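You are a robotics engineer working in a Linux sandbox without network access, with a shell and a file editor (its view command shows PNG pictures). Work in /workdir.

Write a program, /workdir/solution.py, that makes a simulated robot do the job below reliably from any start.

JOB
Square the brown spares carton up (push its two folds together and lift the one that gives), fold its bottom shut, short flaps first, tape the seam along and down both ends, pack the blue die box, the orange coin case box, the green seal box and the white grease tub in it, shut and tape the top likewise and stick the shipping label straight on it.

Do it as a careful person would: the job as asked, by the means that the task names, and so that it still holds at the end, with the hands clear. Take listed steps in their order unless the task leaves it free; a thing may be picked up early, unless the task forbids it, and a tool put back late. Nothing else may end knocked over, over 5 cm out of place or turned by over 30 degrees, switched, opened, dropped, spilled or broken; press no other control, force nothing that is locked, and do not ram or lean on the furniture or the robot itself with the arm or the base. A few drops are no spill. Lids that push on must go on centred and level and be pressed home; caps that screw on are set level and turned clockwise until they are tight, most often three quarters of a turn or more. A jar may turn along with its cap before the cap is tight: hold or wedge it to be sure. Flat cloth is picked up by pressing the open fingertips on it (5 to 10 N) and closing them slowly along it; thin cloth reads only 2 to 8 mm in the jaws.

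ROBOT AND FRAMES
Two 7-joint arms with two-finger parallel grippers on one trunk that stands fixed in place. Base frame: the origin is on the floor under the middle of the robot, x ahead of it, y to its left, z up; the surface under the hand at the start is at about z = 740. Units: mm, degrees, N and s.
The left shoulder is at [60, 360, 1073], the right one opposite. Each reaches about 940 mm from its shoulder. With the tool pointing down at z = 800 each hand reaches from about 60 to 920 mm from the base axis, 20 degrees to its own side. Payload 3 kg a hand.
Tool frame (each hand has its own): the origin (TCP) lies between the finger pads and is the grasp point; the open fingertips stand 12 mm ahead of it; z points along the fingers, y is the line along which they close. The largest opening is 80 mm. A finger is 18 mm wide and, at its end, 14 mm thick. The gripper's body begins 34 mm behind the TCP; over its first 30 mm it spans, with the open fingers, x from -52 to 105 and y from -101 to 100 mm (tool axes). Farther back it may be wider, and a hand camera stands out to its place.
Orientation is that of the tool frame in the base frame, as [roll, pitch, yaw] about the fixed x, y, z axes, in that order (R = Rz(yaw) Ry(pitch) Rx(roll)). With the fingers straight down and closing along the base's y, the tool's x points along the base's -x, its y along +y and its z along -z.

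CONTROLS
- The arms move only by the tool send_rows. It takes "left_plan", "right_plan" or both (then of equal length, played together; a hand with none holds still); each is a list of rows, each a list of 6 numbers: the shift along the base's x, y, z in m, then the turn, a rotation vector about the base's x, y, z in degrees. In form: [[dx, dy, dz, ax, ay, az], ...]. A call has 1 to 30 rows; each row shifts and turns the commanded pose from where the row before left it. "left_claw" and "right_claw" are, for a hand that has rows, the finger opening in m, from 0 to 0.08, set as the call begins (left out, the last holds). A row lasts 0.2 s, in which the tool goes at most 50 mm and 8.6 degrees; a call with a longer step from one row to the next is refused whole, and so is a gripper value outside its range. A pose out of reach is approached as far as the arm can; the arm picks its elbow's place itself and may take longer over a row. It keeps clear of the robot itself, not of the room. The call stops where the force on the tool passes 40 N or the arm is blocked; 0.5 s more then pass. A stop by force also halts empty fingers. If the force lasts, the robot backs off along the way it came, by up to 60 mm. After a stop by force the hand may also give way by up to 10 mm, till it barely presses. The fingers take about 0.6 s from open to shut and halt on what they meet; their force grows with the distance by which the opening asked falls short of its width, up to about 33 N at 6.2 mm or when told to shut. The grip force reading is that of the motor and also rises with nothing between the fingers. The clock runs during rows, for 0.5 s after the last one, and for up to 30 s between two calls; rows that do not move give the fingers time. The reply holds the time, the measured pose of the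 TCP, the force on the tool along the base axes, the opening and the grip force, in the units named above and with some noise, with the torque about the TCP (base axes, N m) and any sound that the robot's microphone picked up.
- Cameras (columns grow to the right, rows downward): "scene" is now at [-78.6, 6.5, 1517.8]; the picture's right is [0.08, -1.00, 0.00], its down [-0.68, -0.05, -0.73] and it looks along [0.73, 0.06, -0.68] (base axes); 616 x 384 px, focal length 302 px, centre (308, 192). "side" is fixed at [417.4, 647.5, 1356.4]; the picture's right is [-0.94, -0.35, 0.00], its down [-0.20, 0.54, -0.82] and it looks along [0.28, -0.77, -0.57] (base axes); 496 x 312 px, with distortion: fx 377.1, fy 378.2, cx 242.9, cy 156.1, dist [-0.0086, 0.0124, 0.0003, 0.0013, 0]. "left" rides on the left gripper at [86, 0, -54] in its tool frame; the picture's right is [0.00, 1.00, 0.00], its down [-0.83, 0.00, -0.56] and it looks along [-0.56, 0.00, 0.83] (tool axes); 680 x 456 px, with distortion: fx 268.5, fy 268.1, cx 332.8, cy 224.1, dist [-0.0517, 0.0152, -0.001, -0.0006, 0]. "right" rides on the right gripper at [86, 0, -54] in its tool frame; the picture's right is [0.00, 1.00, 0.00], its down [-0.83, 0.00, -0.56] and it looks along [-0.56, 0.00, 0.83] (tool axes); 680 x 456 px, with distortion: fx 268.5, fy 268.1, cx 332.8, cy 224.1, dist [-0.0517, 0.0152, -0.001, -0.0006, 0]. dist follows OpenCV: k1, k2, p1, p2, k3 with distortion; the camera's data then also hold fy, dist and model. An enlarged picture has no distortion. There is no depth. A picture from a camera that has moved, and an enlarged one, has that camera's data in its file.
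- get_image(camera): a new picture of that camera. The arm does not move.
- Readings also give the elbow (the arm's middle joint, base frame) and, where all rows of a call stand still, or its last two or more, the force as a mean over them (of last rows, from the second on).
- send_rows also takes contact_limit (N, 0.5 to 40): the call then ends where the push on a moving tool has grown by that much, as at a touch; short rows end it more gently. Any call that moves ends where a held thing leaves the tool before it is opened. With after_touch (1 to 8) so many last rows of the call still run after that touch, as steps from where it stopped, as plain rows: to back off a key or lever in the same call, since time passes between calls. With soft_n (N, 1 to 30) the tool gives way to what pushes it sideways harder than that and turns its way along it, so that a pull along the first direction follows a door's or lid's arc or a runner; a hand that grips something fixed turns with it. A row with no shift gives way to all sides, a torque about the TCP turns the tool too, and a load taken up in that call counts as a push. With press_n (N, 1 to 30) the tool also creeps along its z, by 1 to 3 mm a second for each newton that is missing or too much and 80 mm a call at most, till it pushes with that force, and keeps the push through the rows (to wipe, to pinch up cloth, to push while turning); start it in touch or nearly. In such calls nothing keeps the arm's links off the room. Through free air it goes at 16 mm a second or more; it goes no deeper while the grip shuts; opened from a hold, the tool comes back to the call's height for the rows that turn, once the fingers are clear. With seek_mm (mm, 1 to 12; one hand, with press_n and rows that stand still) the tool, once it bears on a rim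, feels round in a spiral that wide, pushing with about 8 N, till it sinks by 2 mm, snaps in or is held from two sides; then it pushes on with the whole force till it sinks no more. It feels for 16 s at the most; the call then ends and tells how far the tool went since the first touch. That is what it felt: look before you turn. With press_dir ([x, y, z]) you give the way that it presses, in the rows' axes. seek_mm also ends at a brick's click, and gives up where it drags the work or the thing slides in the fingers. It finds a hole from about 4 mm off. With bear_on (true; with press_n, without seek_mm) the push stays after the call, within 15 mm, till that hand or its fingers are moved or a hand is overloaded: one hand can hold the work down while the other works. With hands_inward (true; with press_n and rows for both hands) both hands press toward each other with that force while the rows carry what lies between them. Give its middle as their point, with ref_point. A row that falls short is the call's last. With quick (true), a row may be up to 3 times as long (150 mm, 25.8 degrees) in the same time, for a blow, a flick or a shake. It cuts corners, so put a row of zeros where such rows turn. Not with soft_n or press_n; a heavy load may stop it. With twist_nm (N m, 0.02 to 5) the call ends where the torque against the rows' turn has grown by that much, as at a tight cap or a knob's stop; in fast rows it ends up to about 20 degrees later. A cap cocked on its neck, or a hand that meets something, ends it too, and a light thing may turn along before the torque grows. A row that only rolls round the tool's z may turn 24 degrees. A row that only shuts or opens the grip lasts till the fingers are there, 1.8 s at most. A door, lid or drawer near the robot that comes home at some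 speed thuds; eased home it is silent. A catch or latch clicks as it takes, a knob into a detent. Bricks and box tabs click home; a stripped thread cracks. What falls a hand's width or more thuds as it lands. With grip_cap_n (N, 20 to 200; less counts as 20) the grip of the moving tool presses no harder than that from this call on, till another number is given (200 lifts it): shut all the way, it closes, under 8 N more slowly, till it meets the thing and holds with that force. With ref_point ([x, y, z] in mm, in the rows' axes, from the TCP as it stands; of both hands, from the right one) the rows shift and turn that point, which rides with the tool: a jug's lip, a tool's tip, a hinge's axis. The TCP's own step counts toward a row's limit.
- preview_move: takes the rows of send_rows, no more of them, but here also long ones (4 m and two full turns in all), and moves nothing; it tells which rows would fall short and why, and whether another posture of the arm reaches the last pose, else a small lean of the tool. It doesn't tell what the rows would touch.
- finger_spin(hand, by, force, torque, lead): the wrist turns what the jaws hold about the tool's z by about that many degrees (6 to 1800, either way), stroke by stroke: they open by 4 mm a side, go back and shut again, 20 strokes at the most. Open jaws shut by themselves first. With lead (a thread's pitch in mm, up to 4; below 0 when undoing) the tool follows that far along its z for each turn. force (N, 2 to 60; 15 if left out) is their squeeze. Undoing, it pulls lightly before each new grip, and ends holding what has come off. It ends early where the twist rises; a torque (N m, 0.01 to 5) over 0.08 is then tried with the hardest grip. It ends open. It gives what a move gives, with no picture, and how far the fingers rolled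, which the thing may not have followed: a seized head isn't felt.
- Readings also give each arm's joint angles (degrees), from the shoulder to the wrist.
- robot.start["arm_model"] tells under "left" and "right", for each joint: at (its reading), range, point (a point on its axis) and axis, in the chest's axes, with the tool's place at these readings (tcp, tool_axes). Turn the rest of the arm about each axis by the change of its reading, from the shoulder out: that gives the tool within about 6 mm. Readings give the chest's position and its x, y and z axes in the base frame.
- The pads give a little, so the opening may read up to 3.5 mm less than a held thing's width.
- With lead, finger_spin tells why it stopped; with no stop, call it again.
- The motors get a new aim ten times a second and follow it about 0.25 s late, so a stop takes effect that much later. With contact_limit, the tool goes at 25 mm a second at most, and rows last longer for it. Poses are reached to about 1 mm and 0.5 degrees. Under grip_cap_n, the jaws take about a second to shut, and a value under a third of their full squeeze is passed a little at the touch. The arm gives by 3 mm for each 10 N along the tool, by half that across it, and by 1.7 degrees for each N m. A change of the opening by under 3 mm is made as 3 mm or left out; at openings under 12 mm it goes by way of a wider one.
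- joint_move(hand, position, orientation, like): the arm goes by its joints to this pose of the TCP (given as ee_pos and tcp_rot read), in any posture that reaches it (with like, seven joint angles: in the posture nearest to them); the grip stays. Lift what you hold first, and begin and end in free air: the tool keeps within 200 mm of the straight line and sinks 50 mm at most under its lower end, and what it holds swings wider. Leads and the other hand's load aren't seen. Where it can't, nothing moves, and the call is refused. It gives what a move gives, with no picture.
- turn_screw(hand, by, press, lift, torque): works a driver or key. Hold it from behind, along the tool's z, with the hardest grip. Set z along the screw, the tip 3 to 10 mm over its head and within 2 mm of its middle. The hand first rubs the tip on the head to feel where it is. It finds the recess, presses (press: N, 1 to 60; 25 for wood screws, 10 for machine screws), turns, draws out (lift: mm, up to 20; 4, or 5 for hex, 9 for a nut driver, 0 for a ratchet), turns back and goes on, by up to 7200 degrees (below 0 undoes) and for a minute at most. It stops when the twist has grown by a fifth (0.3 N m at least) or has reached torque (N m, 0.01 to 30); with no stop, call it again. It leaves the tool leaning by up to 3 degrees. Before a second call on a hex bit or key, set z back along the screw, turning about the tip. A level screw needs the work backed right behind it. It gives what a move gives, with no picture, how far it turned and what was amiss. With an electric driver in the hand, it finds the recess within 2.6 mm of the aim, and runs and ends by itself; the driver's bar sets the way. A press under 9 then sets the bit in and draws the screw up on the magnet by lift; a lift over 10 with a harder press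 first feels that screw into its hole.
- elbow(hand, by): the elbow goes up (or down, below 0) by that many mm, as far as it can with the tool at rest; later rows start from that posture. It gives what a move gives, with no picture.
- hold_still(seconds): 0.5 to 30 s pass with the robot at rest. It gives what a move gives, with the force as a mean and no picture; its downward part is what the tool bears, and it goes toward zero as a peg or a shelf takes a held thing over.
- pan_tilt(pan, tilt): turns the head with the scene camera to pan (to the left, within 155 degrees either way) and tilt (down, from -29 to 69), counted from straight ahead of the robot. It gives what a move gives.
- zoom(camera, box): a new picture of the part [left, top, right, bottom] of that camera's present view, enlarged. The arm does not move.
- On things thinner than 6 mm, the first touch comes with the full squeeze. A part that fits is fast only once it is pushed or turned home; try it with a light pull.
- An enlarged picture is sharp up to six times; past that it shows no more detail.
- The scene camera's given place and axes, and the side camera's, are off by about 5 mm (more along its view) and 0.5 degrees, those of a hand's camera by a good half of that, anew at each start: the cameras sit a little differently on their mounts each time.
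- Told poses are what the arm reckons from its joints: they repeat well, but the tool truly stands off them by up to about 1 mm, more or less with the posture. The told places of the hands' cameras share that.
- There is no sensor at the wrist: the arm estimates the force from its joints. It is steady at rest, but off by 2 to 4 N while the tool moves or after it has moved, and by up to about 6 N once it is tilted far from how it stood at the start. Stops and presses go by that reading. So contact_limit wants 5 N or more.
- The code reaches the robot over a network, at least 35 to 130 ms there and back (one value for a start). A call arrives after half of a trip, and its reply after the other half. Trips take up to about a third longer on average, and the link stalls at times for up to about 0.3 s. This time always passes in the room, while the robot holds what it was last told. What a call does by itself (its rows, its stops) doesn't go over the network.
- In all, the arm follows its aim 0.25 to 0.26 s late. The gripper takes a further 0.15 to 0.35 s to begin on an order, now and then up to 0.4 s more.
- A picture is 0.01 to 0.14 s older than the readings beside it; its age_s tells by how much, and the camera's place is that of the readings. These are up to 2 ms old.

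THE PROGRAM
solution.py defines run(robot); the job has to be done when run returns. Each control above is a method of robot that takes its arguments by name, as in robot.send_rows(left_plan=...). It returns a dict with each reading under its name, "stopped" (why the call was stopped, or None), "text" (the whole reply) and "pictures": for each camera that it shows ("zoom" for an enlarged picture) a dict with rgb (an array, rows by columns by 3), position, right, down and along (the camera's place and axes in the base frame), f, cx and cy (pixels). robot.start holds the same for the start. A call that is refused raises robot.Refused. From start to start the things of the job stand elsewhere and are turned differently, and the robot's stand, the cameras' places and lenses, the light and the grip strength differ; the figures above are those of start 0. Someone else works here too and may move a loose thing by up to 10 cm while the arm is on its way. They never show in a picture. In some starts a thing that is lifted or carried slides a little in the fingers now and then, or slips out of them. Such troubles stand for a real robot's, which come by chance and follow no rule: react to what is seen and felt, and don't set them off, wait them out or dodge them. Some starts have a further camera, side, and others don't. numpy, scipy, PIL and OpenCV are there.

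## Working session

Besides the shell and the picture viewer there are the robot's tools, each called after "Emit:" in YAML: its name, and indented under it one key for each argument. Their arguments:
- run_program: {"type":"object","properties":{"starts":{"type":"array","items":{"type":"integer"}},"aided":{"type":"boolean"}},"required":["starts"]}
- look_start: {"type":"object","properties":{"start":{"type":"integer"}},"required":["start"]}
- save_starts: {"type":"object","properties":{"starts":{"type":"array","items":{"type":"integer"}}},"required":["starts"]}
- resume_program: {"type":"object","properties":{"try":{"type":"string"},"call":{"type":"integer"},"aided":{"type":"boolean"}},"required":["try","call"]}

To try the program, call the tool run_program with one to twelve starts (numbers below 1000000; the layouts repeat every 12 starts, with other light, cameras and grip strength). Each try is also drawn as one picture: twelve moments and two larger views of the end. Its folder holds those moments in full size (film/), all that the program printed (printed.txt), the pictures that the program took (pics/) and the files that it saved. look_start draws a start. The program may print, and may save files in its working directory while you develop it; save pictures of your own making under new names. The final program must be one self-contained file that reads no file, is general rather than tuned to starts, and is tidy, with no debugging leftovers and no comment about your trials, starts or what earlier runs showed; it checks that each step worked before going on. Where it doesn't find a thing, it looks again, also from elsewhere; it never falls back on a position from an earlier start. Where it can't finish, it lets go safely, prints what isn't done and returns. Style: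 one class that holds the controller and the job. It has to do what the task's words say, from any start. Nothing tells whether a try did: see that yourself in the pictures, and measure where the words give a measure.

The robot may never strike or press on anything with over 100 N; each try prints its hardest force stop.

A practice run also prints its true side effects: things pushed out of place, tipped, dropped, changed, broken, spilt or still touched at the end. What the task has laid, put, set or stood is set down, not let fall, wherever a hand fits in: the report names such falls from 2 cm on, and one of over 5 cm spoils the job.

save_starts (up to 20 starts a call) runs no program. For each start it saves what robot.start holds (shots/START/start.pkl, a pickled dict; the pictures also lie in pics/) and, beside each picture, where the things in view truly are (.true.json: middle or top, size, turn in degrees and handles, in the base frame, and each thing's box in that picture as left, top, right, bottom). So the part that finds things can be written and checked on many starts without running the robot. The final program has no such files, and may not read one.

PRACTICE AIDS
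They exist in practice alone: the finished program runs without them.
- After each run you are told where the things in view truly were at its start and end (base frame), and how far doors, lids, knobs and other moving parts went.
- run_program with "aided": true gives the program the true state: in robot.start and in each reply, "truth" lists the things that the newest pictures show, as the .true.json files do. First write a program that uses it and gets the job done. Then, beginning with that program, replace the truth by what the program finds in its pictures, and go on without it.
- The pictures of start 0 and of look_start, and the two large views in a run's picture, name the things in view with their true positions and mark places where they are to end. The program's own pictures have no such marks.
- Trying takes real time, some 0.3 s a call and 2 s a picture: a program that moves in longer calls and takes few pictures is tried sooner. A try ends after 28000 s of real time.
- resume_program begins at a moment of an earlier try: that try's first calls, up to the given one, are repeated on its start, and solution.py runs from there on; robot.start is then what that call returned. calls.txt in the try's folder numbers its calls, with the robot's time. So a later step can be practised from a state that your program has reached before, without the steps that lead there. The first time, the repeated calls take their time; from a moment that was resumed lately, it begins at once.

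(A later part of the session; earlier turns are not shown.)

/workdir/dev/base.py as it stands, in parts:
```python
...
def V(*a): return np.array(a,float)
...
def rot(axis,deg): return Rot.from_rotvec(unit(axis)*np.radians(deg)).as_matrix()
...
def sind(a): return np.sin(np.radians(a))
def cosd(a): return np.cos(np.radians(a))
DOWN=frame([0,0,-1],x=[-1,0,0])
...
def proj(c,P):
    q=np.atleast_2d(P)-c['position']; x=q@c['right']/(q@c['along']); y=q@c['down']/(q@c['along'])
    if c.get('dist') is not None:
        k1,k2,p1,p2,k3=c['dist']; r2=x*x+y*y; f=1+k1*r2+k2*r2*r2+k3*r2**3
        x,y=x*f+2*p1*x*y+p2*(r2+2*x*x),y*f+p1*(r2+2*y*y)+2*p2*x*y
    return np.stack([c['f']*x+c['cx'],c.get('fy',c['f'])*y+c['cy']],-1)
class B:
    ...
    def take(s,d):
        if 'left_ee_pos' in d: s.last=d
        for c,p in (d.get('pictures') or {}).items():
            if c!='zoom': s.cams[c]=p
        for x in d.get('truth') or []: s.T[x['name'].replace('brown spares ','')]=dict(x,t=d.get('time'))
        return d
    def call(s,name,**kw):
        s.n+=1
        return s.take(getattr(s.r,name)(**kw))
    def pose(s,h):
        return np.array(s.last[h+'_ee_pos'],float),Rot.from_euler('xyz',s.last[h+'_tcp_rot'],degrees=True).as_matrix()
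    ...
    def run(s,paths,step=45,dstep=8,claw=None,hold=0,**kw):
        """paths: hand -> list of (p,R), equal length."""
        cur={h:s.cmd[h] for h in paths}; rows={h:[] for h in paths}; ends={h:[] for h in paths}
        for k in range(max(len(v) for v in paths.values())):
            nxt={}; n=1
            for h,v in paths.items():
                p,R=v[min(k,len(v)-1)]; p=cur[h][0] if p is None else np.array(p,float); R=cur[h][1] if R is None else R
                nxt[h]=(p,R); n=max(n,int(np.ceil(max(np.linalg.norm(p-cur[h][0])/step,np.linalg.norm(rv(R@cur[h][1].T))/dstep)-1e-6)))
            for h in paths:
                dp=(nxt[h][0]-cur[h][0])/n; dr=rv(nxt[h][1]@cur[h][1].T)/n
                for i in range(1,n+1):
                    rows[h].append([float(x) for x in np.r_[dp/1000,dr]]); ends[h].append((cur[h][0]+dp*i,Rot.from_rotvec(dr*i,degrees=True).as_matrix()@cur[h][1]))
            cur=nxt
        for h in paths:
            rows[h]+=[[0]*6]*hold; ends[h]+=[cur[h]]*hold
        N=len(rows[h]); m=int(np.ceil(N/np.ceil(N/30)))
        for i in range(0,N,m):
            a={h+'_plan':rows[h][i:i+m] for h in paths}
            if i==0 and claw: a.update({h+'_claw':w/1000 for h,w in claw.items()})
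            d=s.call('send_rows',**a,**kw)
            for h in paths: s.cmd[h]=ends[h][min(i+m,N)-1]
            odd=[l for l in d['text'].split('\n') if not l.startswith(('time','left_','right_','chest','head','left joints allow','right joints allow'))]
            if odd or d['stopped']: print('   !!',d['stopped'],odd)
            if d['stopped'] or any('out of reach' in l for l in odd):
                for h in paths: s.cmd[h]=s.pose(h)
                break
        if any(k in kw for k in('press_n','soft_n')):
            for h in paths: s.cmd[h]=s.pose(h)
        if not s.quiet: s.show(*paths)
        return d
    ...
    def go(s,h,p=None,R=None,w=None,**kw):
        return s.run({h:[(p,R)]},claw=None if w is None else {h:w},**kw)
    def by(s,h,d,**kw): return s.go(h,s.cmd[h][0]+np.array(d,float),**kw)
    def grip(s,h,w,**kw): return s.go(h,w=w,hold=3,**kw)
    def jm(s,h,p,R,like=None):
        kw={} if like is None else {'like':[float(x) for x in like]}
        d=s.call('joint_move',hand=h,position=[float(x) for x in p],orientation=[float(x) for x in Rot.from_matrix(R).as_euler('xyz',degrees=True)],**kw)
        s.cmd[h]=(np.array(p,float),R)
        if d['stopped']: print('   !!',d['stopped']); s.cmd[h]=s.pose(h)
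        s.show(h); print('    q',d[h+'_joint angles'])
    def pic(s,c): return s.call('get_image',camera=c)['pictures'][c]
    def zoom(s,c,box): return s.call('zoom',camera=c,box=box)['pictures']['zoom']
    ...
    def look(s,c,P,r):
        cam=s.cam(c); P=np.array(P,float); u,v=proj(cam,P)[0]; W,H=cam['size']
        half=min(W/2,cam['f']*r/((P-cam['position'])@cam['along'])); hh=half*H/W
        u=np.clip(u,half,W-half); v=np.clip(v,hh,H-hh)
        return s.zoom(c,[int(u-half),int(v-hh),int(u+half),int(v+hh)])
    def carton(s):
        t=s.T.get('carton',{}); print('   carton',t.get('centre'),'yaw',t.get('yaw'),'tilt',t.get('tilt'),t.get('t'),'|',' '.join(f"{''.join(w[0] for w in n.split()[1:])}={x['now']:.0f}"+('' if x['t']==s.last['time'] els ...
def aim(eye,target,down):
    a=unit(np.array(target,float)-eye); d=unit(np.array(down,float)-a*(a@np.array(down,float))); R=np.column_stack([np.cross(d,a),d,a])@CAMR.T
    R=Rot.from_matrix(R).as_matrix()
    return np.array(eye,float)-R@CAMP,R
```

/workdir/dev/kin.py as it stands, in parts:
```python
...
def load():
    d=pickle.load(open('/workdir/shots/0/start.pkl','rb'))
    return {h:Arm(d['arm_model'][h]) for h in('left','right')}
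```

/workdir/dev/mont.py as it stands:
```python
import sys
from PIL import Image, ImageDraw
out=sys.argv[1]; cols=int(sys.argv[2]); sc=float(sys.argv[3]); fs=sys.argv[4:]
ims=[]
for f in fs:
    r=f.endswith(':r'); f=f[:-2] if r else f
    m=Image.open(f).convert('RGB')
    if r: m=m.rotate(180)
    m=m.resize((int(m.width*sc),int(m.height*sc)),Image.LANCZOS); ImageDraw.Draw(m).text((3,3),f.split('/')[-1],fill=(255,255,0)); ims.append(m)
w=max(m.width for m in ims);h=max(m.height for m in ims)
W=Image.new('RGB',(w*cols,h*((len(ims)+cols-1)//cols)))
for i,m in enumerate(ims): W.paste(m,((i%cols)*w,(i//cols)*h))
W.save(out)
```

View /tmp/m.png

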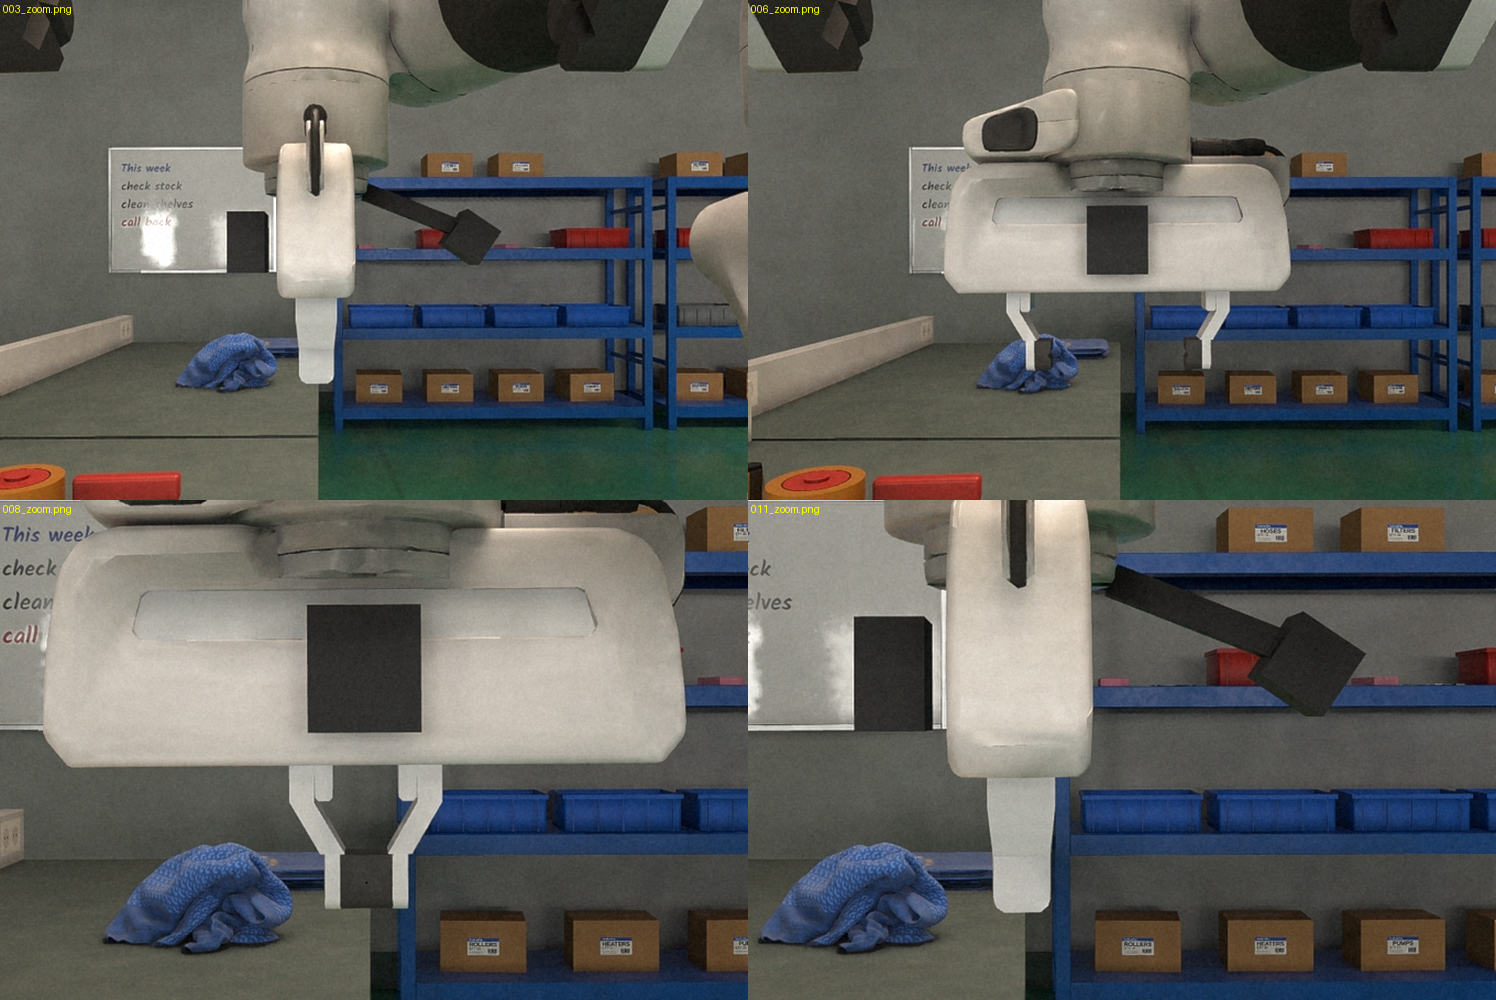

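View /tmp/m2.png

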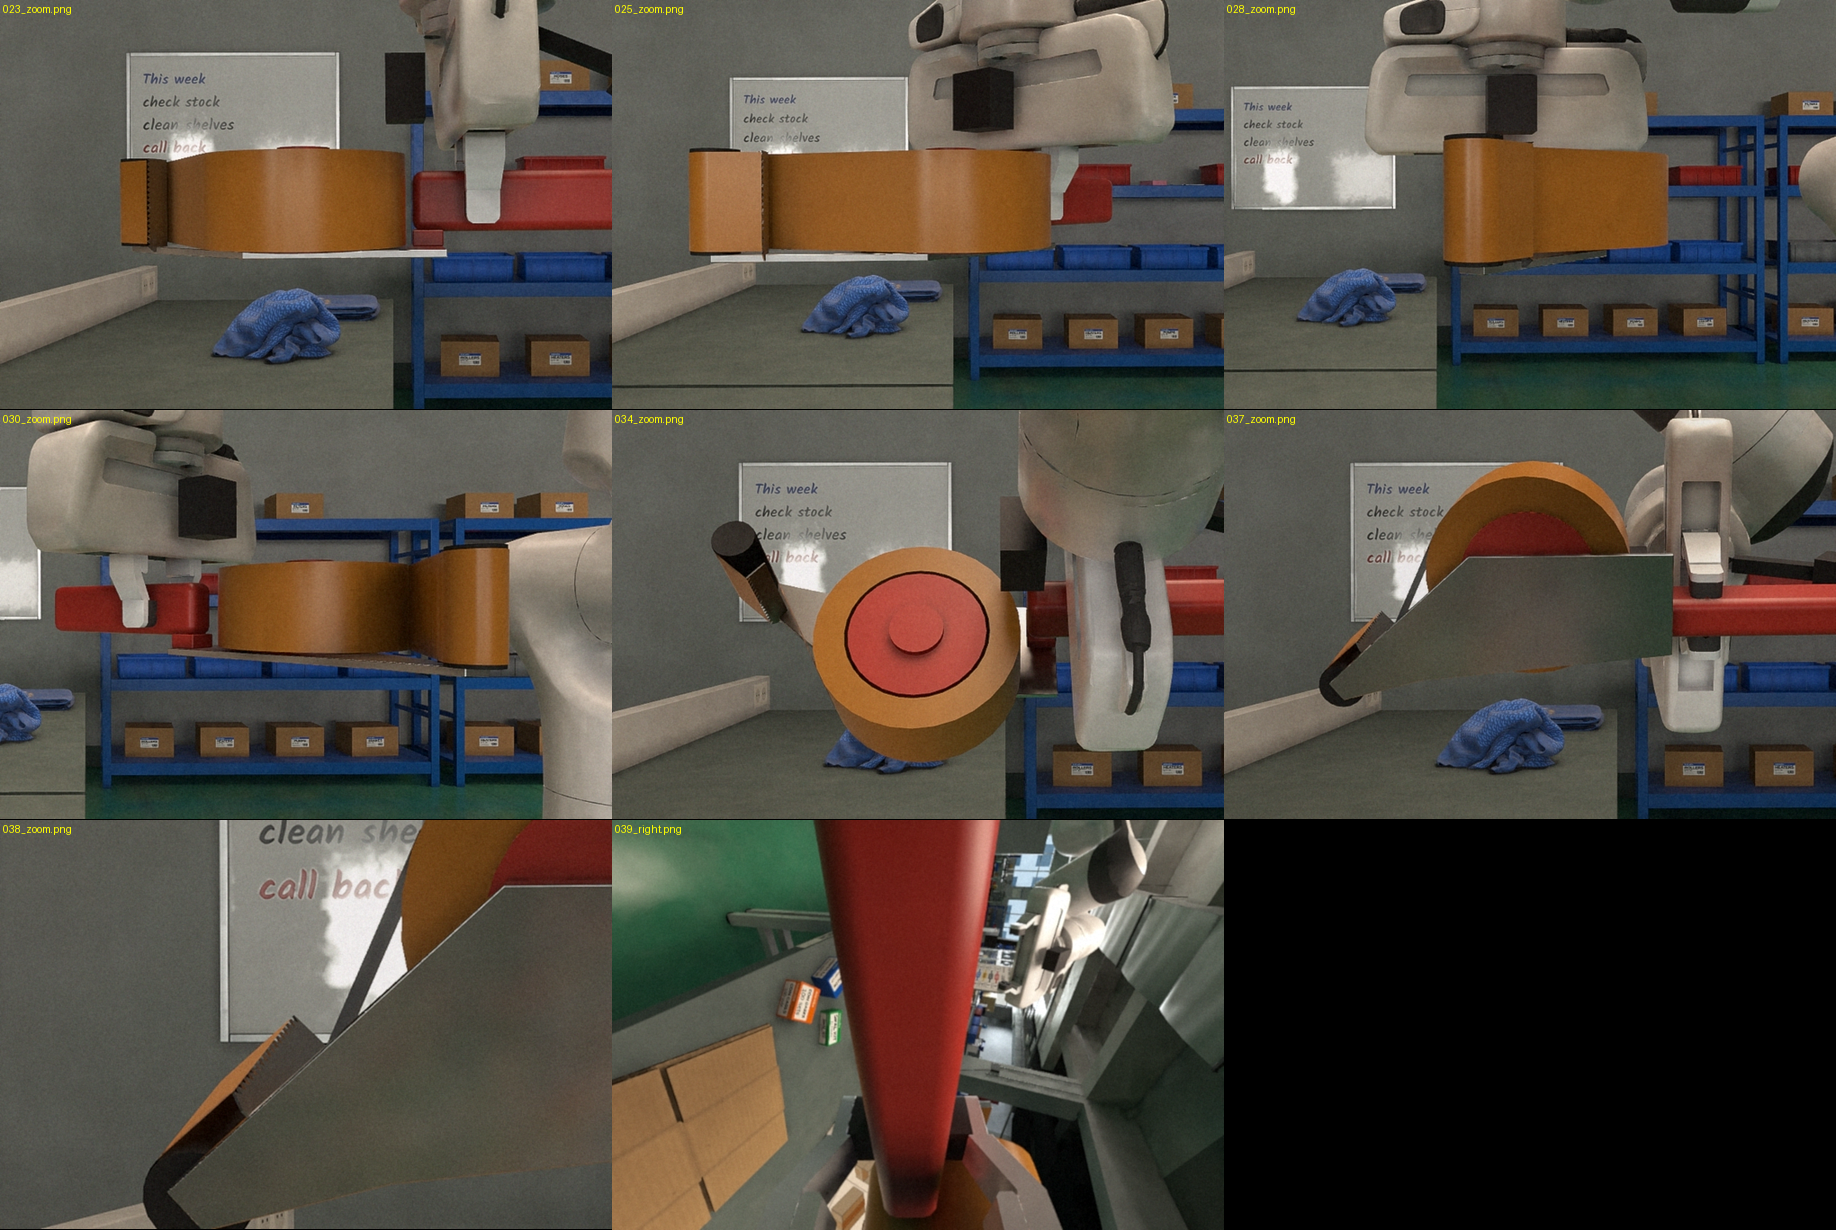

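```bash
cd /workdir/dev; cat > e1.py <<'E'
def run(robot):
    b=B(robot)
    b.go('right',[550,-130,1000],DOWN)
    b.jm('left',*aim(V(680,200,1050),V(680,-130,1050),[0,0,1]))
    u=V(cosd(4),sind(4),0); g=V(784,-541,769)+35*u; R=rot(Z,4)@DOWN
    b.go('right',g+60*Z,R,w=60); b.go('right',g,step=20); b.grip('right',0)
    b.by('right',[0,0,60],step=15)
    b.go('right',[500,-200,1050],DOWN)
    b.go('right',None,rot(X,-90)@DOWN); b.look('left',V(600,-200,1050),170);b.look('left',V(690,-200,1050),60); print(b.T.get('red tape gun'),b.pose('right'))
    b.go('right',[500,-200,1050],DOWN)
    b.go('right',g+60*Z,R); b.go('right',g,step=20); b.grip('right',60); b.by('right',[0,0,100])
    # squaring
    b.jm('left',V(550,100,1000),DOWN,like=[18,-6,5,127,0,58,23])
    c=V(731,-161,740); u=V(cosd(-105),sind(-105),0); v=np.cross(Z,u)
    RL=rot(v,-20)@rot(Z,-15+90)@DOWN; RR=rot(v,15)@rot(Z,-15+90)@DOWN
    print(RL,RR)
    pl=c-u*(110+25)+Z*16; pr=c+u*(260+25)+Z*16
    b.run({'left':[(pl+80*Z,RL),(pl,None)],'right':[(pr+80*Z,RR),(pr,None)]},claw={'left':0,'right':0})
    b.look('scene',c+u*75,280); b.look('side',c+u*75,280); b.carton()
    b.go('left',pl+u*12,step=5)
    for i in range(6):
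        b.by('right',-u*5,step=3); b.pic('scene'); b.carton()
    b.look('scene',c+u*75,280); b.look('side',c+u*75,280); b.carton()
E
./mk e1.py
```

```text
(no output)
```

Emit:
run_program:
  starts: [0]
  aided: true

```text
start 0: the program ran to its end; ended at 45 s after 34 calls; force stops 0; side effects: sp carton right is still touched; sp carton left is still touched; picture: runs/005_start0/film.png
truly, at the start (base frame, mm): brown spares carton middle [731.0, -161.0, 742.0], turned -105.0 degrees; blue die box middle [618.0, 131.0, 760.0], turned -73.0 degrees; brown spares carton inside top [688.0, -149.0, 818.0], turned -105.0 degrees; orange coin case box middle [624.0, 32.0, 757.0], turned -41.0 degrees; green seal box middle [724.0, 100.0, 752.0], turned -23.0 degrees; white grease tub middle [645.0, 223.0, 759.0], turned 169.0 degrees; shipping label middle [839.0, 260.0, 815.0], turned -95.0 degrees; brown spares carton back bottom flap middle [607.0, -283.0, 751.0], turned to 0.0 degrees (shut 90.0, open 0.0); brown spares carton back wall middle [693.0, -306.0, 751.0], turned to 178.0 degrees (shut 90.0, open 0.0); brown spares carton right bottom flap middle [602.0, -318.0, 744.0], turned to -0.0 degrees (shut 90.0, open 0.0); brown spares carton front bottom flap middle [645.0, -138.0, 742.0], turned to 0.0 degrees (shut 90.0, open 0.0); brown spares carton left bottom flap middle [658.0, -105.0, 748.0], turned to 0.0 degrees (shut 90.0, open 0.0); brown spares carton left wall middle [740.0, -127.0, 748.0], turned to 2.0 degrees (shut 90.0, open 0.0); brown spares carton back top flap middle [779.0, -328.0, 751.0], turned to 0.0 degrees (shut 90.0, open 0.0); brown spares carton front top flap middle [817.0, -183.0, 742.0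], turned to 0.0 degrees (shut 90.0, open 0.0); brown spares carton left top flap middle [822.0, -148.0, 748.0], turned to 0.0 degrees (shut 90.0, open 0.0)
truly, at the end (base frame, mm): brown spares carton middle [735.0, -149.0, 742.0], turned -105.0 degrees; blue die box middle [618.0, 131.0, 760.0], turned -73.0 degrees; brown spares carton inside top [692.0, -138.0, 818.0], turned -105.0 degrees; orange coin case box middle [624.0, 32.0, 757.0], turned -41.0 degrees; green seal box middle [724.0, 100.0, 752.0], turned -23.0 degrees; white grease tub middle [645.0, 223.0, 759.0], turned 169.0 degrees; shipping label middle [839.0, 260.0, 815.0], turned -95.0 degrees; brown spares carton left wall middle [744.0, -115.0, 748.0], turned to 2.0 degrees (shut 90.0, open 0.0); brown spares carton right wall middle [687.0, -328.0, 744.0], turned to 2.0 degrees (shut 90.0, open 0.0); brown spares carton left top flap middle [826.0, -137.0, 748.0], turned to 0.0 degrees (shut 90.0, open 0.0); brown spares carton left bottom flap middle [662.0, -94.0, 748.0], turned to 0.0 degrees (shut 90.0, open 0.0); brown spares carton right bottom flap middle [605.0, -306.0, 744.0], turned to -0.0 degrees (shut 90.0, open 0.0); brown spares carton back wall middle [696.0, -294.0, 751.0], turned to 178.0 degrees (shut 90.0, open 0.0); brown spares carton right top flap middle [769.0, -350.0, 744.0], turned to -0.0 degrees (shut 90.0, open 0.0); brown spares carton front top flap middle [821.0, -172.0, 742.0], turned to 0.0 degrees (shut 90.0, open 0.0); brown spares carton front bottom flap middle [649.0, -127.0, 742.0], turned to 0.0 degrees (shut 90.0, open 0.0)
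truly, parts that move: brown spares carton back bottom flap turns from 90 (shut) to 0 (open) degrees: 0 at the start, 0 to 0 on the way, 0 at the end; brown spares carton back wall turns from 90 (shut) to 0 (open) degrees: 178 at the start, 178 to 178 on the way, 178 at the end; brown spares carton right bottom flap turns from 90 (shut) to 0 (open) degrees: -0 at the start, -0 to -0 on the way, -0 at the end; brown spares carton front bottom flap turns from 90 (shut) to 0 (open) degrees: 0 at the start, 0 to 0 on the way, 0 at the end; brown spares carton left bottom flap turns from 90 (shut) to 0 (open) degrees: 0 at the start, 0 to 0 on the way, 0 at the end; brown spares carton left wall turns from 90 (shut) to 0 (open) degrees: 2 at the start, 2 to 2 on the way, 2 at the end; brown spares carton back top flap turns from 90 (shut) to 0 (open) degrees: 0 at the start, 0 to 0 on the way, 0 at the end; brown spares carton front top flap turns from 90 (shut) to 0 (open) degrees: 0 at the start, 0 to 0 on the way, 0 at the end
 -198.0, 1033.0], 'size': [307.0, 125.0, 58.0], 'yaw': 0.0, 'tilt': 90, 'foot_top_z': [970.0, 1095.0], 'handles': [[465.0, -198.0, 1050.0]], 't': None} (array([ 499.8, -197.7, 1049.7]), array([[-1.,  0.,  0.],
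       [-0.,  0., -1.],
       [-0., -1.,  0.]]))
#11 r [ 499.4 -198.8 1050.3] e[-0.6  1.2  0.3] a0.3 F[-0.1  1.5 -5. ] w22.0
#12 r [ 818.3 -538.1  829.9] e[-0.6  0.5  0.9] a0.1 F[-0.5  2.6 -3.7] w22.0
#13 r [ 818.7 -537.6  769.4] e[-0.2  1.   0.4] a0.2 F[-0.8  0.5 -3.1] w22.0
#14 r [ 819.  -537.7  769.8] e[0.1 0.9 0.8] a0.1 F[-0.7  0.5  0.9] w60.0
#15 r [ 818.8 -537.6  870.2] e[-0.1  1.   1.2] a0.1 F[-1.6  1.4  0.2] w60.0
#16 l [549.9 100.  999.8] e[-0.1  0.  -0.2] a0.1 F[0.5 1.5 3. ] w80.0
    q [21.9, 5.7, 6.1, 122.5, -0.6, 51.8, 28.3]
[[-0.2 -1.  -0.1]
 [-0.9  0.3 -0.3]
 [ 0.3  0.  -0.9]] [[-0.2 -1.   0.1]
 [-0.9  0.3  0.2]
 [-0.3 -0.  -1. ]]
#17 l [765.4 -30.7 755.3] e[-0.5 -0.1 -0.7] a0.1 F[-0.7  1.9  0.6] w0.0 r [ 656.5 -435.4  756.7] e[-0.7  0.9  0.7] a0.2 F[ 0.4  1.5 -0.1] w0.0
   carton [731.0, -161.0, 742.0] yaw -105.0 tilt 0 None | bbf=0? fbf=0? lbf=0? rbf=-0? btf=0? ftf=0? ltf=0? bw=178? lw=2?
#20 l [763.1 -42.6 755.8] e[ 0.3 -0.4 -0.2] a0.2 F[0.4 2.7 1.9] w0.0
#21 r [ 658.7 -431.1  757.2] e[0.2 0.4 1.2] a0.2 F[-1.1  0.3  0.4] w0.0
   carton [731.0, -161.0, 742.0] yaw -105.0 tilt 0 None | bbf=0? fbf=0? lbf=0? rbf=-0? btf=0? ftf=0? ltf=0? bw=178? lw=2?
#23 r [ 659.2 -426.4  757. ] e[-0.6  0.2  1. ] a0.2 F[-0.8  0.4  0.5] w0.0
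   carton [731.0, -161.0, 742.0] yaw -105.0 tilt 0 None | bbf=0? fbf=0? lbf=0? rbf=-0? btf=0? ftf=0? ltf=0? bw=178? lw=2?
#25 r [ 660.8 -421.7  757. ] e[-0.3  0.1  1. ] a0.2 F[-1.5  0.2  1.2] w0.0
   carton [731.0, -159.0, 742.0] yaw -105.0 tilt 0 None | bbf=0? fbf=0? lbf=0? rbf=-0? btf=0? ftf=0? ltf=0? bw=178? lw=2?
#27 r [ 661.7 -417.5  757.1] e[-0.7 -0.5  1.1] a0.2 F[-2.2 -3.3  0.5] w0.0
   carton [733.0, -155.0, 742.0] yaw -105.0 tilt 0 None | bbf=0? fbf=0? lbf=0? rbf=-0? btf=0? ftf=0? ltf=0? bw=178? lw=2?
#29 r [ 662.6 -414.7  757.2] e[-1.1 -2.6  1.2] a0.2 F[-3.6 -6.8  1.8] w0.0
   carton [734.0, -153.0, 742.0] yaw -105.0 tilt 0 None | bbf=0? fbf=0? lbf=0? rbf=-0? btf=0? ftf=0? ltf=0? bw=178? lw=2?
#31 r [ 663.9 -411.4  757.3] e[-1.1 -4.1  1.3] a0.3 F[-4.  -9.   0.6] w0.0
   carton [735.0, -149.0, 742.0] yaw -105.0 tilt 0 None | bbf=0? fbf=0? lbf=0? rbf=-0? btf=0? ftf=0? ltf=0? bw=178? lw=2?
   carton [735.0, -149.0, 742.0] yaw -105.0 tilt 0 None | bbf=0? fbf=0? lbf=0? rbf=-0? btf=0? ftf=0? ltf=0? bw=178? lw=2?
```

```bash
cd /workdir/dev; cat > zm <<'E'
#!/bin/bash
# zm cols scale first count [run]  : montage of zooms of the newest run
R=${5:-$(ls -d /workdir/runs/*/ | tail -1)}
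python3 /workdir/dev/mont.py /tmp/m.png $1 $2 $(ls $R/pics/*zoom.png | tail -n +$3 | head -$4)
E
chmod +x zm; ./zm 2 1 1 6; cat > /tmp/a.py <<'E'
import sys; sys.path.insert(0,'/workdir/dev')
from base import *
import glob
f=sorted(glob.glob('/workdir/runs/005_start0/pics/*zoom.png'))[0]
c={k:np.array(v) if isinstance(v,list) else v for k,v in json.load(open(f[:-3]+'json')).items()}; im=np.array(Image.open(f))
s=4
xs=np.arange(-120,230,1/s); ys=np.arange(90,-50,-1/s); A,Bb=np.meshgrid(xs,ys)
P=np.stack([499.8+A,A*0-197.7+25,1049.7-Bb],-1).reshape(-1,3)
uv=proj(c,P).reshape(*A.shape,2).astype(np.float32)
m=cv2.remap(im,uv[...,0]-.5,uv[...,1]-.5,cv2.INTER_CUBIC)
for x in range(-120,230,20): cv2.line(m,((x+120)*s,0),((x+120)*s,2000),(255,255,0),1); cv2.putText(m,str(x),((x+120)*s+2,12),0,.4,(255,255,255))
for y in range(-40,90,20): cv2.line(m,(0,(90-y)*s),(2000,(90-y)*s),(255,255,0),1); cv2.putText(m,str(y),(2,(90-y)*s-2),0,.4,(255,255,255))
Image.fromarray(m).save('/tmp/m2.png')
E
python3 /tmp/a.py
```

```text
(no output)
```

View /tmp/m.png

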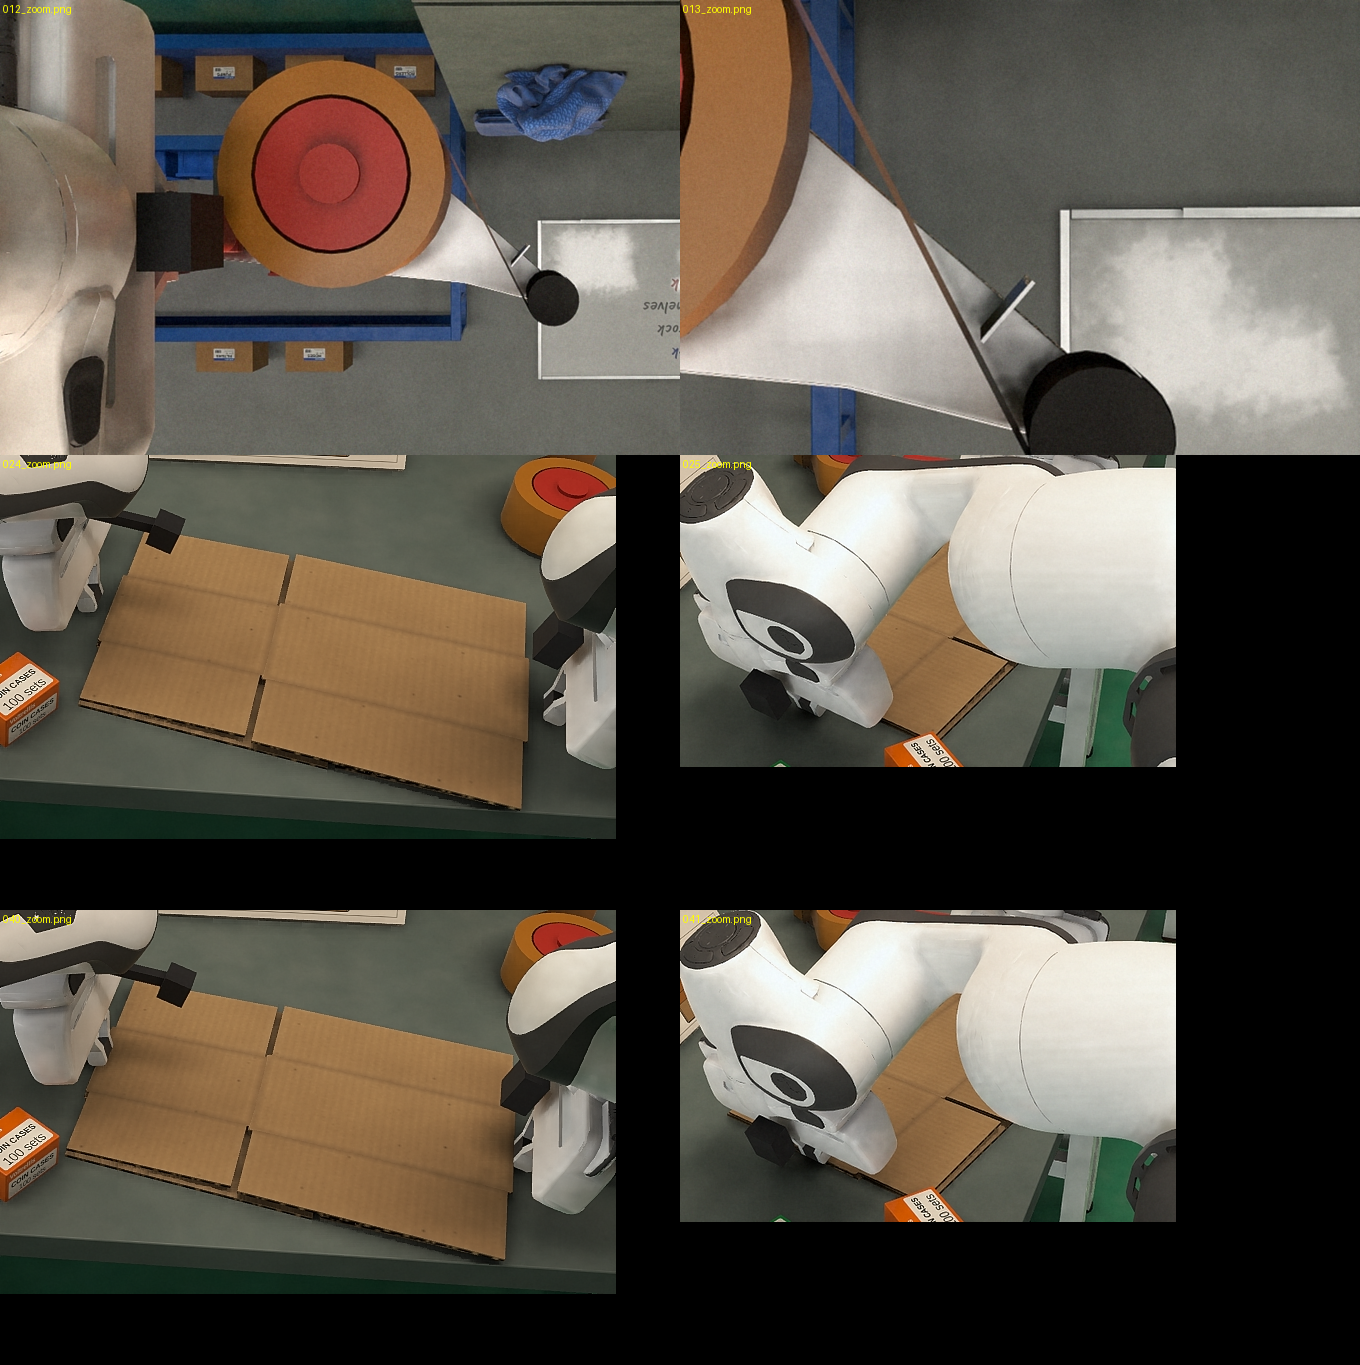

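View /tmp/m2.png

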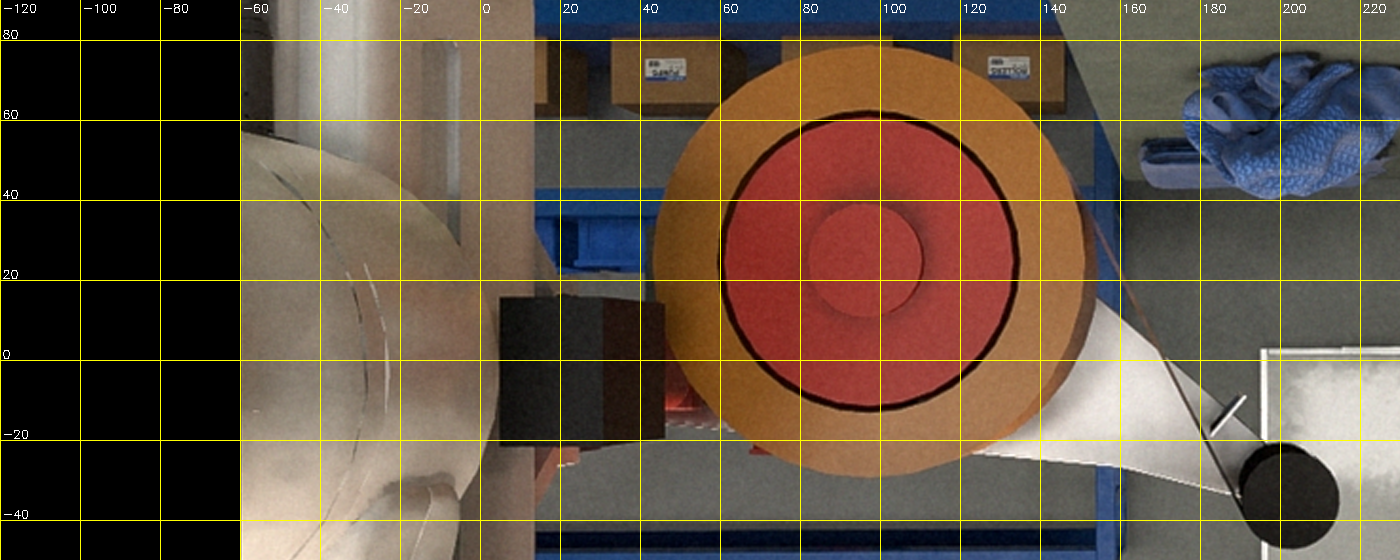

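```bash
cd /workdir/dev; sed -i "s/if 'left_ee_pos' in d: s.last=d/if 'left_ee_pos' in d: s.last=d\n        if d.get('truth'): s.tt=s.n/; s/dict(x,t=d.get('time'))/dict(x,t=s.n)/; s/x\['t'\]==s.last\['time'\]/x['t']>=s.n-2/" base.py; cat > e1.py <<'E'
def run(robot):
    b=B(robot)
    c=V(731,-161,740); u=V(cosd(-105),sind(-105),0); v=np.cross(Z,u)
    RL=rot(v,-20)@rot(Z,-15-90)@DOWN; RR=rot(v,15)@rot(Z,-15+90)@DOWN
    pl=c-u*(110+25)+Z*16; pr=c+u*(260+25)+Z*16
    b.run({'left':[(pl+80*Z,RL),(pl,None)],'right':[(pr+80*Z,RR),(pr,None)]},claw={'left':0,'right':0})
    b.run({'left':[(pl+u*18,None)],'right':[(pr-u*22,None)]},step=3)
    hinge=c+u*110+Z*3; d=pr-u*22-hinge
    for a in(2,5,10,20,30,45,60,75,90,100):
        b.run({'left':[(None,None)],'right':[(hinge+rot(v,-a)@d*(1 if a<30 else 1.0),None)]},step=5); b.pic('scene'); b.carton()
        if a in(20,60,100): b.look('scene',c+u*75,280)
    b.by('right',u*60,step=5); b.look('scene',c+u*75,280); b.carton()
    b.call('hold_still',seconds=5);b.pic('scene'); b.carton()
E
./mk e1.py
```

```text
(no output)
```

Emit:
run_program:
  starts: [0]
  aided: true

```text
start 0: the program ran to its end; ended at 34 s after 29 calls; force stops 1, the hardest at 42 N; side effects: none; picture: runs/006_start0/film.png
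truly, at the start (base frame, mm): brown spares carton middle [731.0, -161.0, 742.0], turned -105.0 degrees; blue die box middle [618.0, 131.0, 760.0], turned -73.0 degrees; brown spares carton inside top [688.0, -149.0, 818.0], turned -105.0 degrees; orange coin case box middle [624.0, 32.0, 757.0], turned -41.0 degrees; green seal box middle [724.0, 100.0, 752.0], turned -23.0 degrees; white grease tub middle [645.0, 223.0, 759.0], turned 169.0 degrees; shipping label middle [839.0, 260.0, 815.0], turned -95.0 degrees; brown spares carton back bottom flap middle [607.0, -283.0, 751.0], turned to 0.0 degrees (shut 90.0, open 0.0); brown spares carton back wall middle [693.0, -306.0, 751.0], turned to 178.0 degrees (shut 90.0, open 0.0); brown spares carton right bottom flap middle [602.0, -318.0, 744.0], turned to -0.0 degrees (shut 90.0, open 0.0); brown spares carton front bottom flap middle [645.0, -138.0, 742.0], turned to 0.0 degrees (shut 90.0, open 0.0); brown spares carton left bottom flap middle [658.0, -105.0, 748.0], turned to 0.0 degrees (shut 90.0, open 0.0); brown spares carton left wall middle [740.0, -127.0, 748.0], turned to 2.0 degrees (shut 90.0, open 0.0); brown spares carton back top flap middle [779.0, -328.0, 751.0], turned to 0.0 degrees (shut 90.0, open 0.0); brown spares carton front top flap middle [817.0, -183.0, 742.0], turned to 0.0 degrees (shut 90.0, open 0.0); brown spares carton left top flap middle [822.0, -148.0, 748.0], turned to 0.0 degrees (shut 90.0, open 0.0)
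truly, at the end (base frame, mm): brown spares carton middle [750.0, -120.0, 742.0], turned -104.0 degrees; blue die box middle [618.0, 131.0, 760.0], turned -73.0 degrees; brown spares carton inside top [707.0, -109.0, 819.0], turned -104.0 degrees; orange coin case box middle [624.0, 33.0, 757.0], turned -41.0 degrees; green seal box middle [724.0, 100.0, 752.0], turned -23.0 degrees; white grease tub middle [645.0, 223.0, 759.0], turned 169.0 degrees; shipping label middle [839.0, 260.0, 815.0], turned -95.0 degrees; brown spares carton left wall middle [758.0, -86.0, 748.0], turned to 2.0 degrees (shut 90.0, open 0.0); brown spares carton left top flap middle [841.0, -106.0, 748.0], turned to 0.1 degrees (shut 90.0, open 0.0); brown spares carton left bottom flap middle [676.0, -66.0, 748.0], turned to 0.1 degrees (shut 90.0, open 0.0); brown spares carton front top flap middle [836.0, -141.0, 742.0], turned to -0.0 degrees (shut 90.0, open 0.0); brown spares carton front bottom flap middle [664.0, -99.0, 742.0], turned to 0.0 degrees (shut 90.0, open 0.0); brown spares carton back wall middle [714.0, -265.0, 751.0], turned to 178.0 degrees (shut 90.0, open 0.0); brown spares carton back bottom flap middle [628.0, -244.0, 751.0], turned to 0.4 degrees (shut 90.0, open 0.0); brown spares carton right bottom flap middle [624.0, -280.0, 744.0], turned to -0.0 degrees (shut 90.0, open 0.0); brown spares carton back top flap middle [801.0, -286.0, 751.0], turned to 0.4 degrees (shut 90.0, open 0.0)
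truly, parts that move: brown spares carton back bottom flap turns from 90 (shut) to 0 (open) degrees: 0 at the start, 0 to 0.4 on the way, 0.4 at the end; brown spares carton back wall turns from 90 (shut) to 0 (open) degrees: 178 at the start, 178 to 178 on the way, 178 at the end; brown spares carton right bottom flap turns from 90 (shut) to 0 (open) degrees: -0 at the start, -0 to -0 on the way, -0 at the end; brown spares carton front bottom flap turns from 90 (shut) to 0 (open) degrees: 0 at the start, 0 to 0 on the way, 0 at the end; brown spares carton left bottom flap turns from 90 (shut) to 0 (open) degrees: 0 at the start, 0 to 0.1 on the way, 0.1 at the end; brown spares carton left wall turns from 90 (shut) to 0 (open) degrees: 2 at the start, 2 to 2 on the way, 2 at the end; brown spares carton back top flap turns from 90 (shut) to 0 (open) degrees: 0 at the start, 0 to 0.4 on the way, 0.4 at the end; brown spares carton front top flap turns from 90 (shut) to 0 (open) degrees: 0 at the start, -0.1 to 0 on the way, -0 at the end
] w0.0
   carton [735.0, -148.0, 757.0] yaw -105.0 tilt 8 10 | bbf=0 fbf=0 lbf=0 rbf=-0 btf=0 ftf=0 ltf=0 bw=178 lw=2
#12 l [765.1 -43.5 762. ] e[3.8 4.5 6. ] a0.7 F[ 0.8 10.3 10.4] w0.0 r [ 669.2 -395.8  832.2] e[-0.7 -6.8  1.4] a0.6 F[ -4.2 -13.9   1.5] w0.0
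   carton [738.0, -140.0, 764.0] yaw -105.0 tilt 12 13 | bbf=0 fbf=0 lbf=0 rbf=-0 btf=0 ftf=0 ltf=0 bw=178 lw=2
#14 l [767.9 -39.7 764.7] e[6.6 8.3 8.7] a0.9 F[ 4.5 18.8 12.8] w0.0 r [ 676.1 -376.1  864.3] e[ -0.8 -13.2   3.9] a1.0 F[ -6.  -24.    5.6] w0.0
   carton [743.0, -127.0, 774.0] yaw -105.0 tilt 17 15 | bbf=0 fbf=0 lbf=0 rbf=-0 btf=0 ftf=0 ltf=0 bw=178 lw=2
   !! stopped in row 8 (right hand): the force on the tool passed its limit at 42 N (the readings are from after the stop); the commanded pose is now the measured one ['stops so far: 1, the hardest at 42 N', 'stopped in row 8 (right hand): the force on the tool passed its limit at 42 N (the readings are from after the stop); the commanded pose is now the measured one']
#16 l [770.9 -36.  766.1] e[0. 0. 0.] a0.0 F[-0.2  0.4  2.5] w0.0 r [ 683.5 -359.   881.1] e[0. 0. 0.] a0.0 F[0.8 1.3 0.4] w9.9
   carton [750.0, -120.0, 742.0] yaw -104.0 tilt 0 17 | bbf=0 fbf=0 lbf=0 rbf=-0 btf=0 ftf=-0 ltf=0 bw=178 lw=2
   !! None ['stops so far: 1, the hardest at 42 N']
#19 l [772.1 -35.4 767.8] e[1.2 0.6 1.7] a0.3 F[-0.1  1.1  0.8] w0.0 r [ 695.6 -294.   894.6] e[ 0.1 -0.6  0.4] a0.1 F[-1.4  0.4  1.4] w0.0
   carton [750.0, -120.0, 742.0] yaw -104.0 tilt 0 20 | bbf=0 fbf=0 lbf=0 rbf=-0 btf=0 ftf=-0 ltf=0 bw=178 lw=2
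   !! None ['stops so far: 1, the hardest at 42 N']
#21 l [772.2 -35.3 767.8] e[1.3 0.7 1.7] a0.3 F[0.8 0.7 1.2] w0.0 r [ 706.9 -255.4  896.4] e[ 1.  -0.7  0.4] a0.2 F[ 0.1  0.9 -0.5] w0.0
   carton [750.0, -120.0, 742.0] yaw -104.0 tilt 0 22 | bbf=0 fbf=0 lbf=0 rbf=-0 btf=0 ftf=-0 ltf=0 bw=178 lw=2
   !! None ['stops so far: 1, the hardest at 42 N']
#23 l [772.1 -35.3 767.7] e[1.2 0.7 1.6] a0.3 F[0.8 0.8 1.1] w0.0 r [ 713.1 -230.2  891.6] e[ 0.4 -1.   0.2] a0.1 F[-0.7  1.  -0.2] w0.0
   carton [750.0, -120.0, 742.0] yaw -104.0 tilt 0 24 | bbf=0 fbf=0 lbf=0 rbf=-0 btf=0 ftf=-0 ltf=0 bw=178 lw=2
   !! None ['stops so far: 1, the hardest at 42 N']
#26 r [ 697.4 -288.   891.5] e[ 0.2 -0.8  0.1] a0.2 F[-0.6  2.   1.6] w0.0
   carton [750.0, -120.0, 742.0] yaw -104.0 tilt 0 27 | bbf=0 fbf=0 lbf=0 rbf=-0 btf=0 ftf=-0 ltf=0 bw=178 lw=2
   carton [750.0, -120.0, 742.0] yaw -104.0 tilt 0 29 | bbf=0 fbf=0 lbf=0 rbf=-0 btf=0 ftf=-0 ltf=0 bw=178 lw=2
```

```bash
cd /workdir/dev; head -12 ../runs/006_start0/printed.txt; ./zm 2 1 1 2; sed -i "s/'right joints allow'))\]/'right joints allow','stops so far'))]/; s/print('   !!',d\['stopped'\],odd)/print('   !!',odd or d['stopped'])/" base.py
```

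```text
#1 l [766.1 -31.  755.8] e[ 0.2 -0.4 -0.2] a0.2 F[-1.1  2.   2.1] w0.0 r [ 657.8 -435.7  755.3] e[ 0.6  0.6 -0.7] a0.3 F[ 0.7 -0.3  1.2] w0.0
#2 l [763.1 -45.9 758.1] e[1.8 2.1 2.1] a0.3 F[-0.2  6.9  3.8] w0.0 r [ 662.  -417.3  755.8] e[-0.9 -2.3 -0.2] a0.2 F[-2.1 -7.   1.2] w0.0
#3 l [763.1 -45.9 758.3] e[1.8 2.1 2.3] a0.3 F[-0.4  7.7  4.2] w0.0 r [ 662.5 -416.6  760.5] e[-0.6 -2.1 -0.8] a0.4 F[-2.8 -6.2  0. ] w0.0
   carton [733.0, -154.0, 743.0] yaw -105.0 tilt 1 4 | bbf=0 fbf=0 lbf=0 rbf=-0 btf=0 ftf=0 ltf=0 bw=178 lw=2
#5 l [763.2 -45.6 758.7] e[1.9 2.4 2.7] a0.3 F[-0.4  7.1  5.1] w0.0 r [ 662.6 -415.3  768.8] e[-0.8 -1.9 -0.5] a0.4 F[-2.2 -5.4  0.4] w0.0
   carton [733.0, -153.0, 746.0] yaw -105.0 tilt 2 6 | bbf=0 fbf=0 lbf=0 rbf=-0 btf=0 ftf=0 ltf=0 bw=178 lw=2
#7 l [763.5 -45.3 759. ] e[2.2 2.7 3. ] a0.4 F[0.4 7.7 4.8] w0.0 r [ 663.1 -413.1  782.3] e[-1.  -2.5 -0.1] a0.4 F[-2.  -7.3  0.4] w0.0
   carton [734.0, -152.0, 749.0] yaw -105.0 tilt 4 8 | bbf=0 fbf=0 lbf=0 rbf=-0 btf=0 ftf=0 ltf=0 bw=178 lw=2
#9 l [764.3 -44.3 760. ] e[3.  3.7 4. ] a0.5 F[ 1.1 10.1  7. ] w0.0 r [ 665.5 -406.5  807.8] e[-1.  -4.7  0.3] a0.6 F[ -2.2 -11.1   1. ] w0.0
   carton [735.0, -148.0, 757.0] yaw -105.0 tilt 8 10 | bbf=0 fbf=0 lbf=0 rbf=-0 btf=0 ftf=0 ltf=0 bw=178 lw=2
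#12 l [765.1 -43.5 762. ] e[3.8 4.5 6. ] a0.7 F[ 0.8 10.3 10.4] w0.0 r [ 669.2 -395.8  832.2] e[-0.7 -6.8  1.4] a0.6 F[ -4.2 -13.9   1.5] w0.0
   carton [738.0, -140.0, 764.0] yaw -105.0 tilt 12 13 | bbf=0 fbf=0 lbf=0 rbf=-0 btf=0 ftf=0 ltf=0 bw=178 lw=2
```

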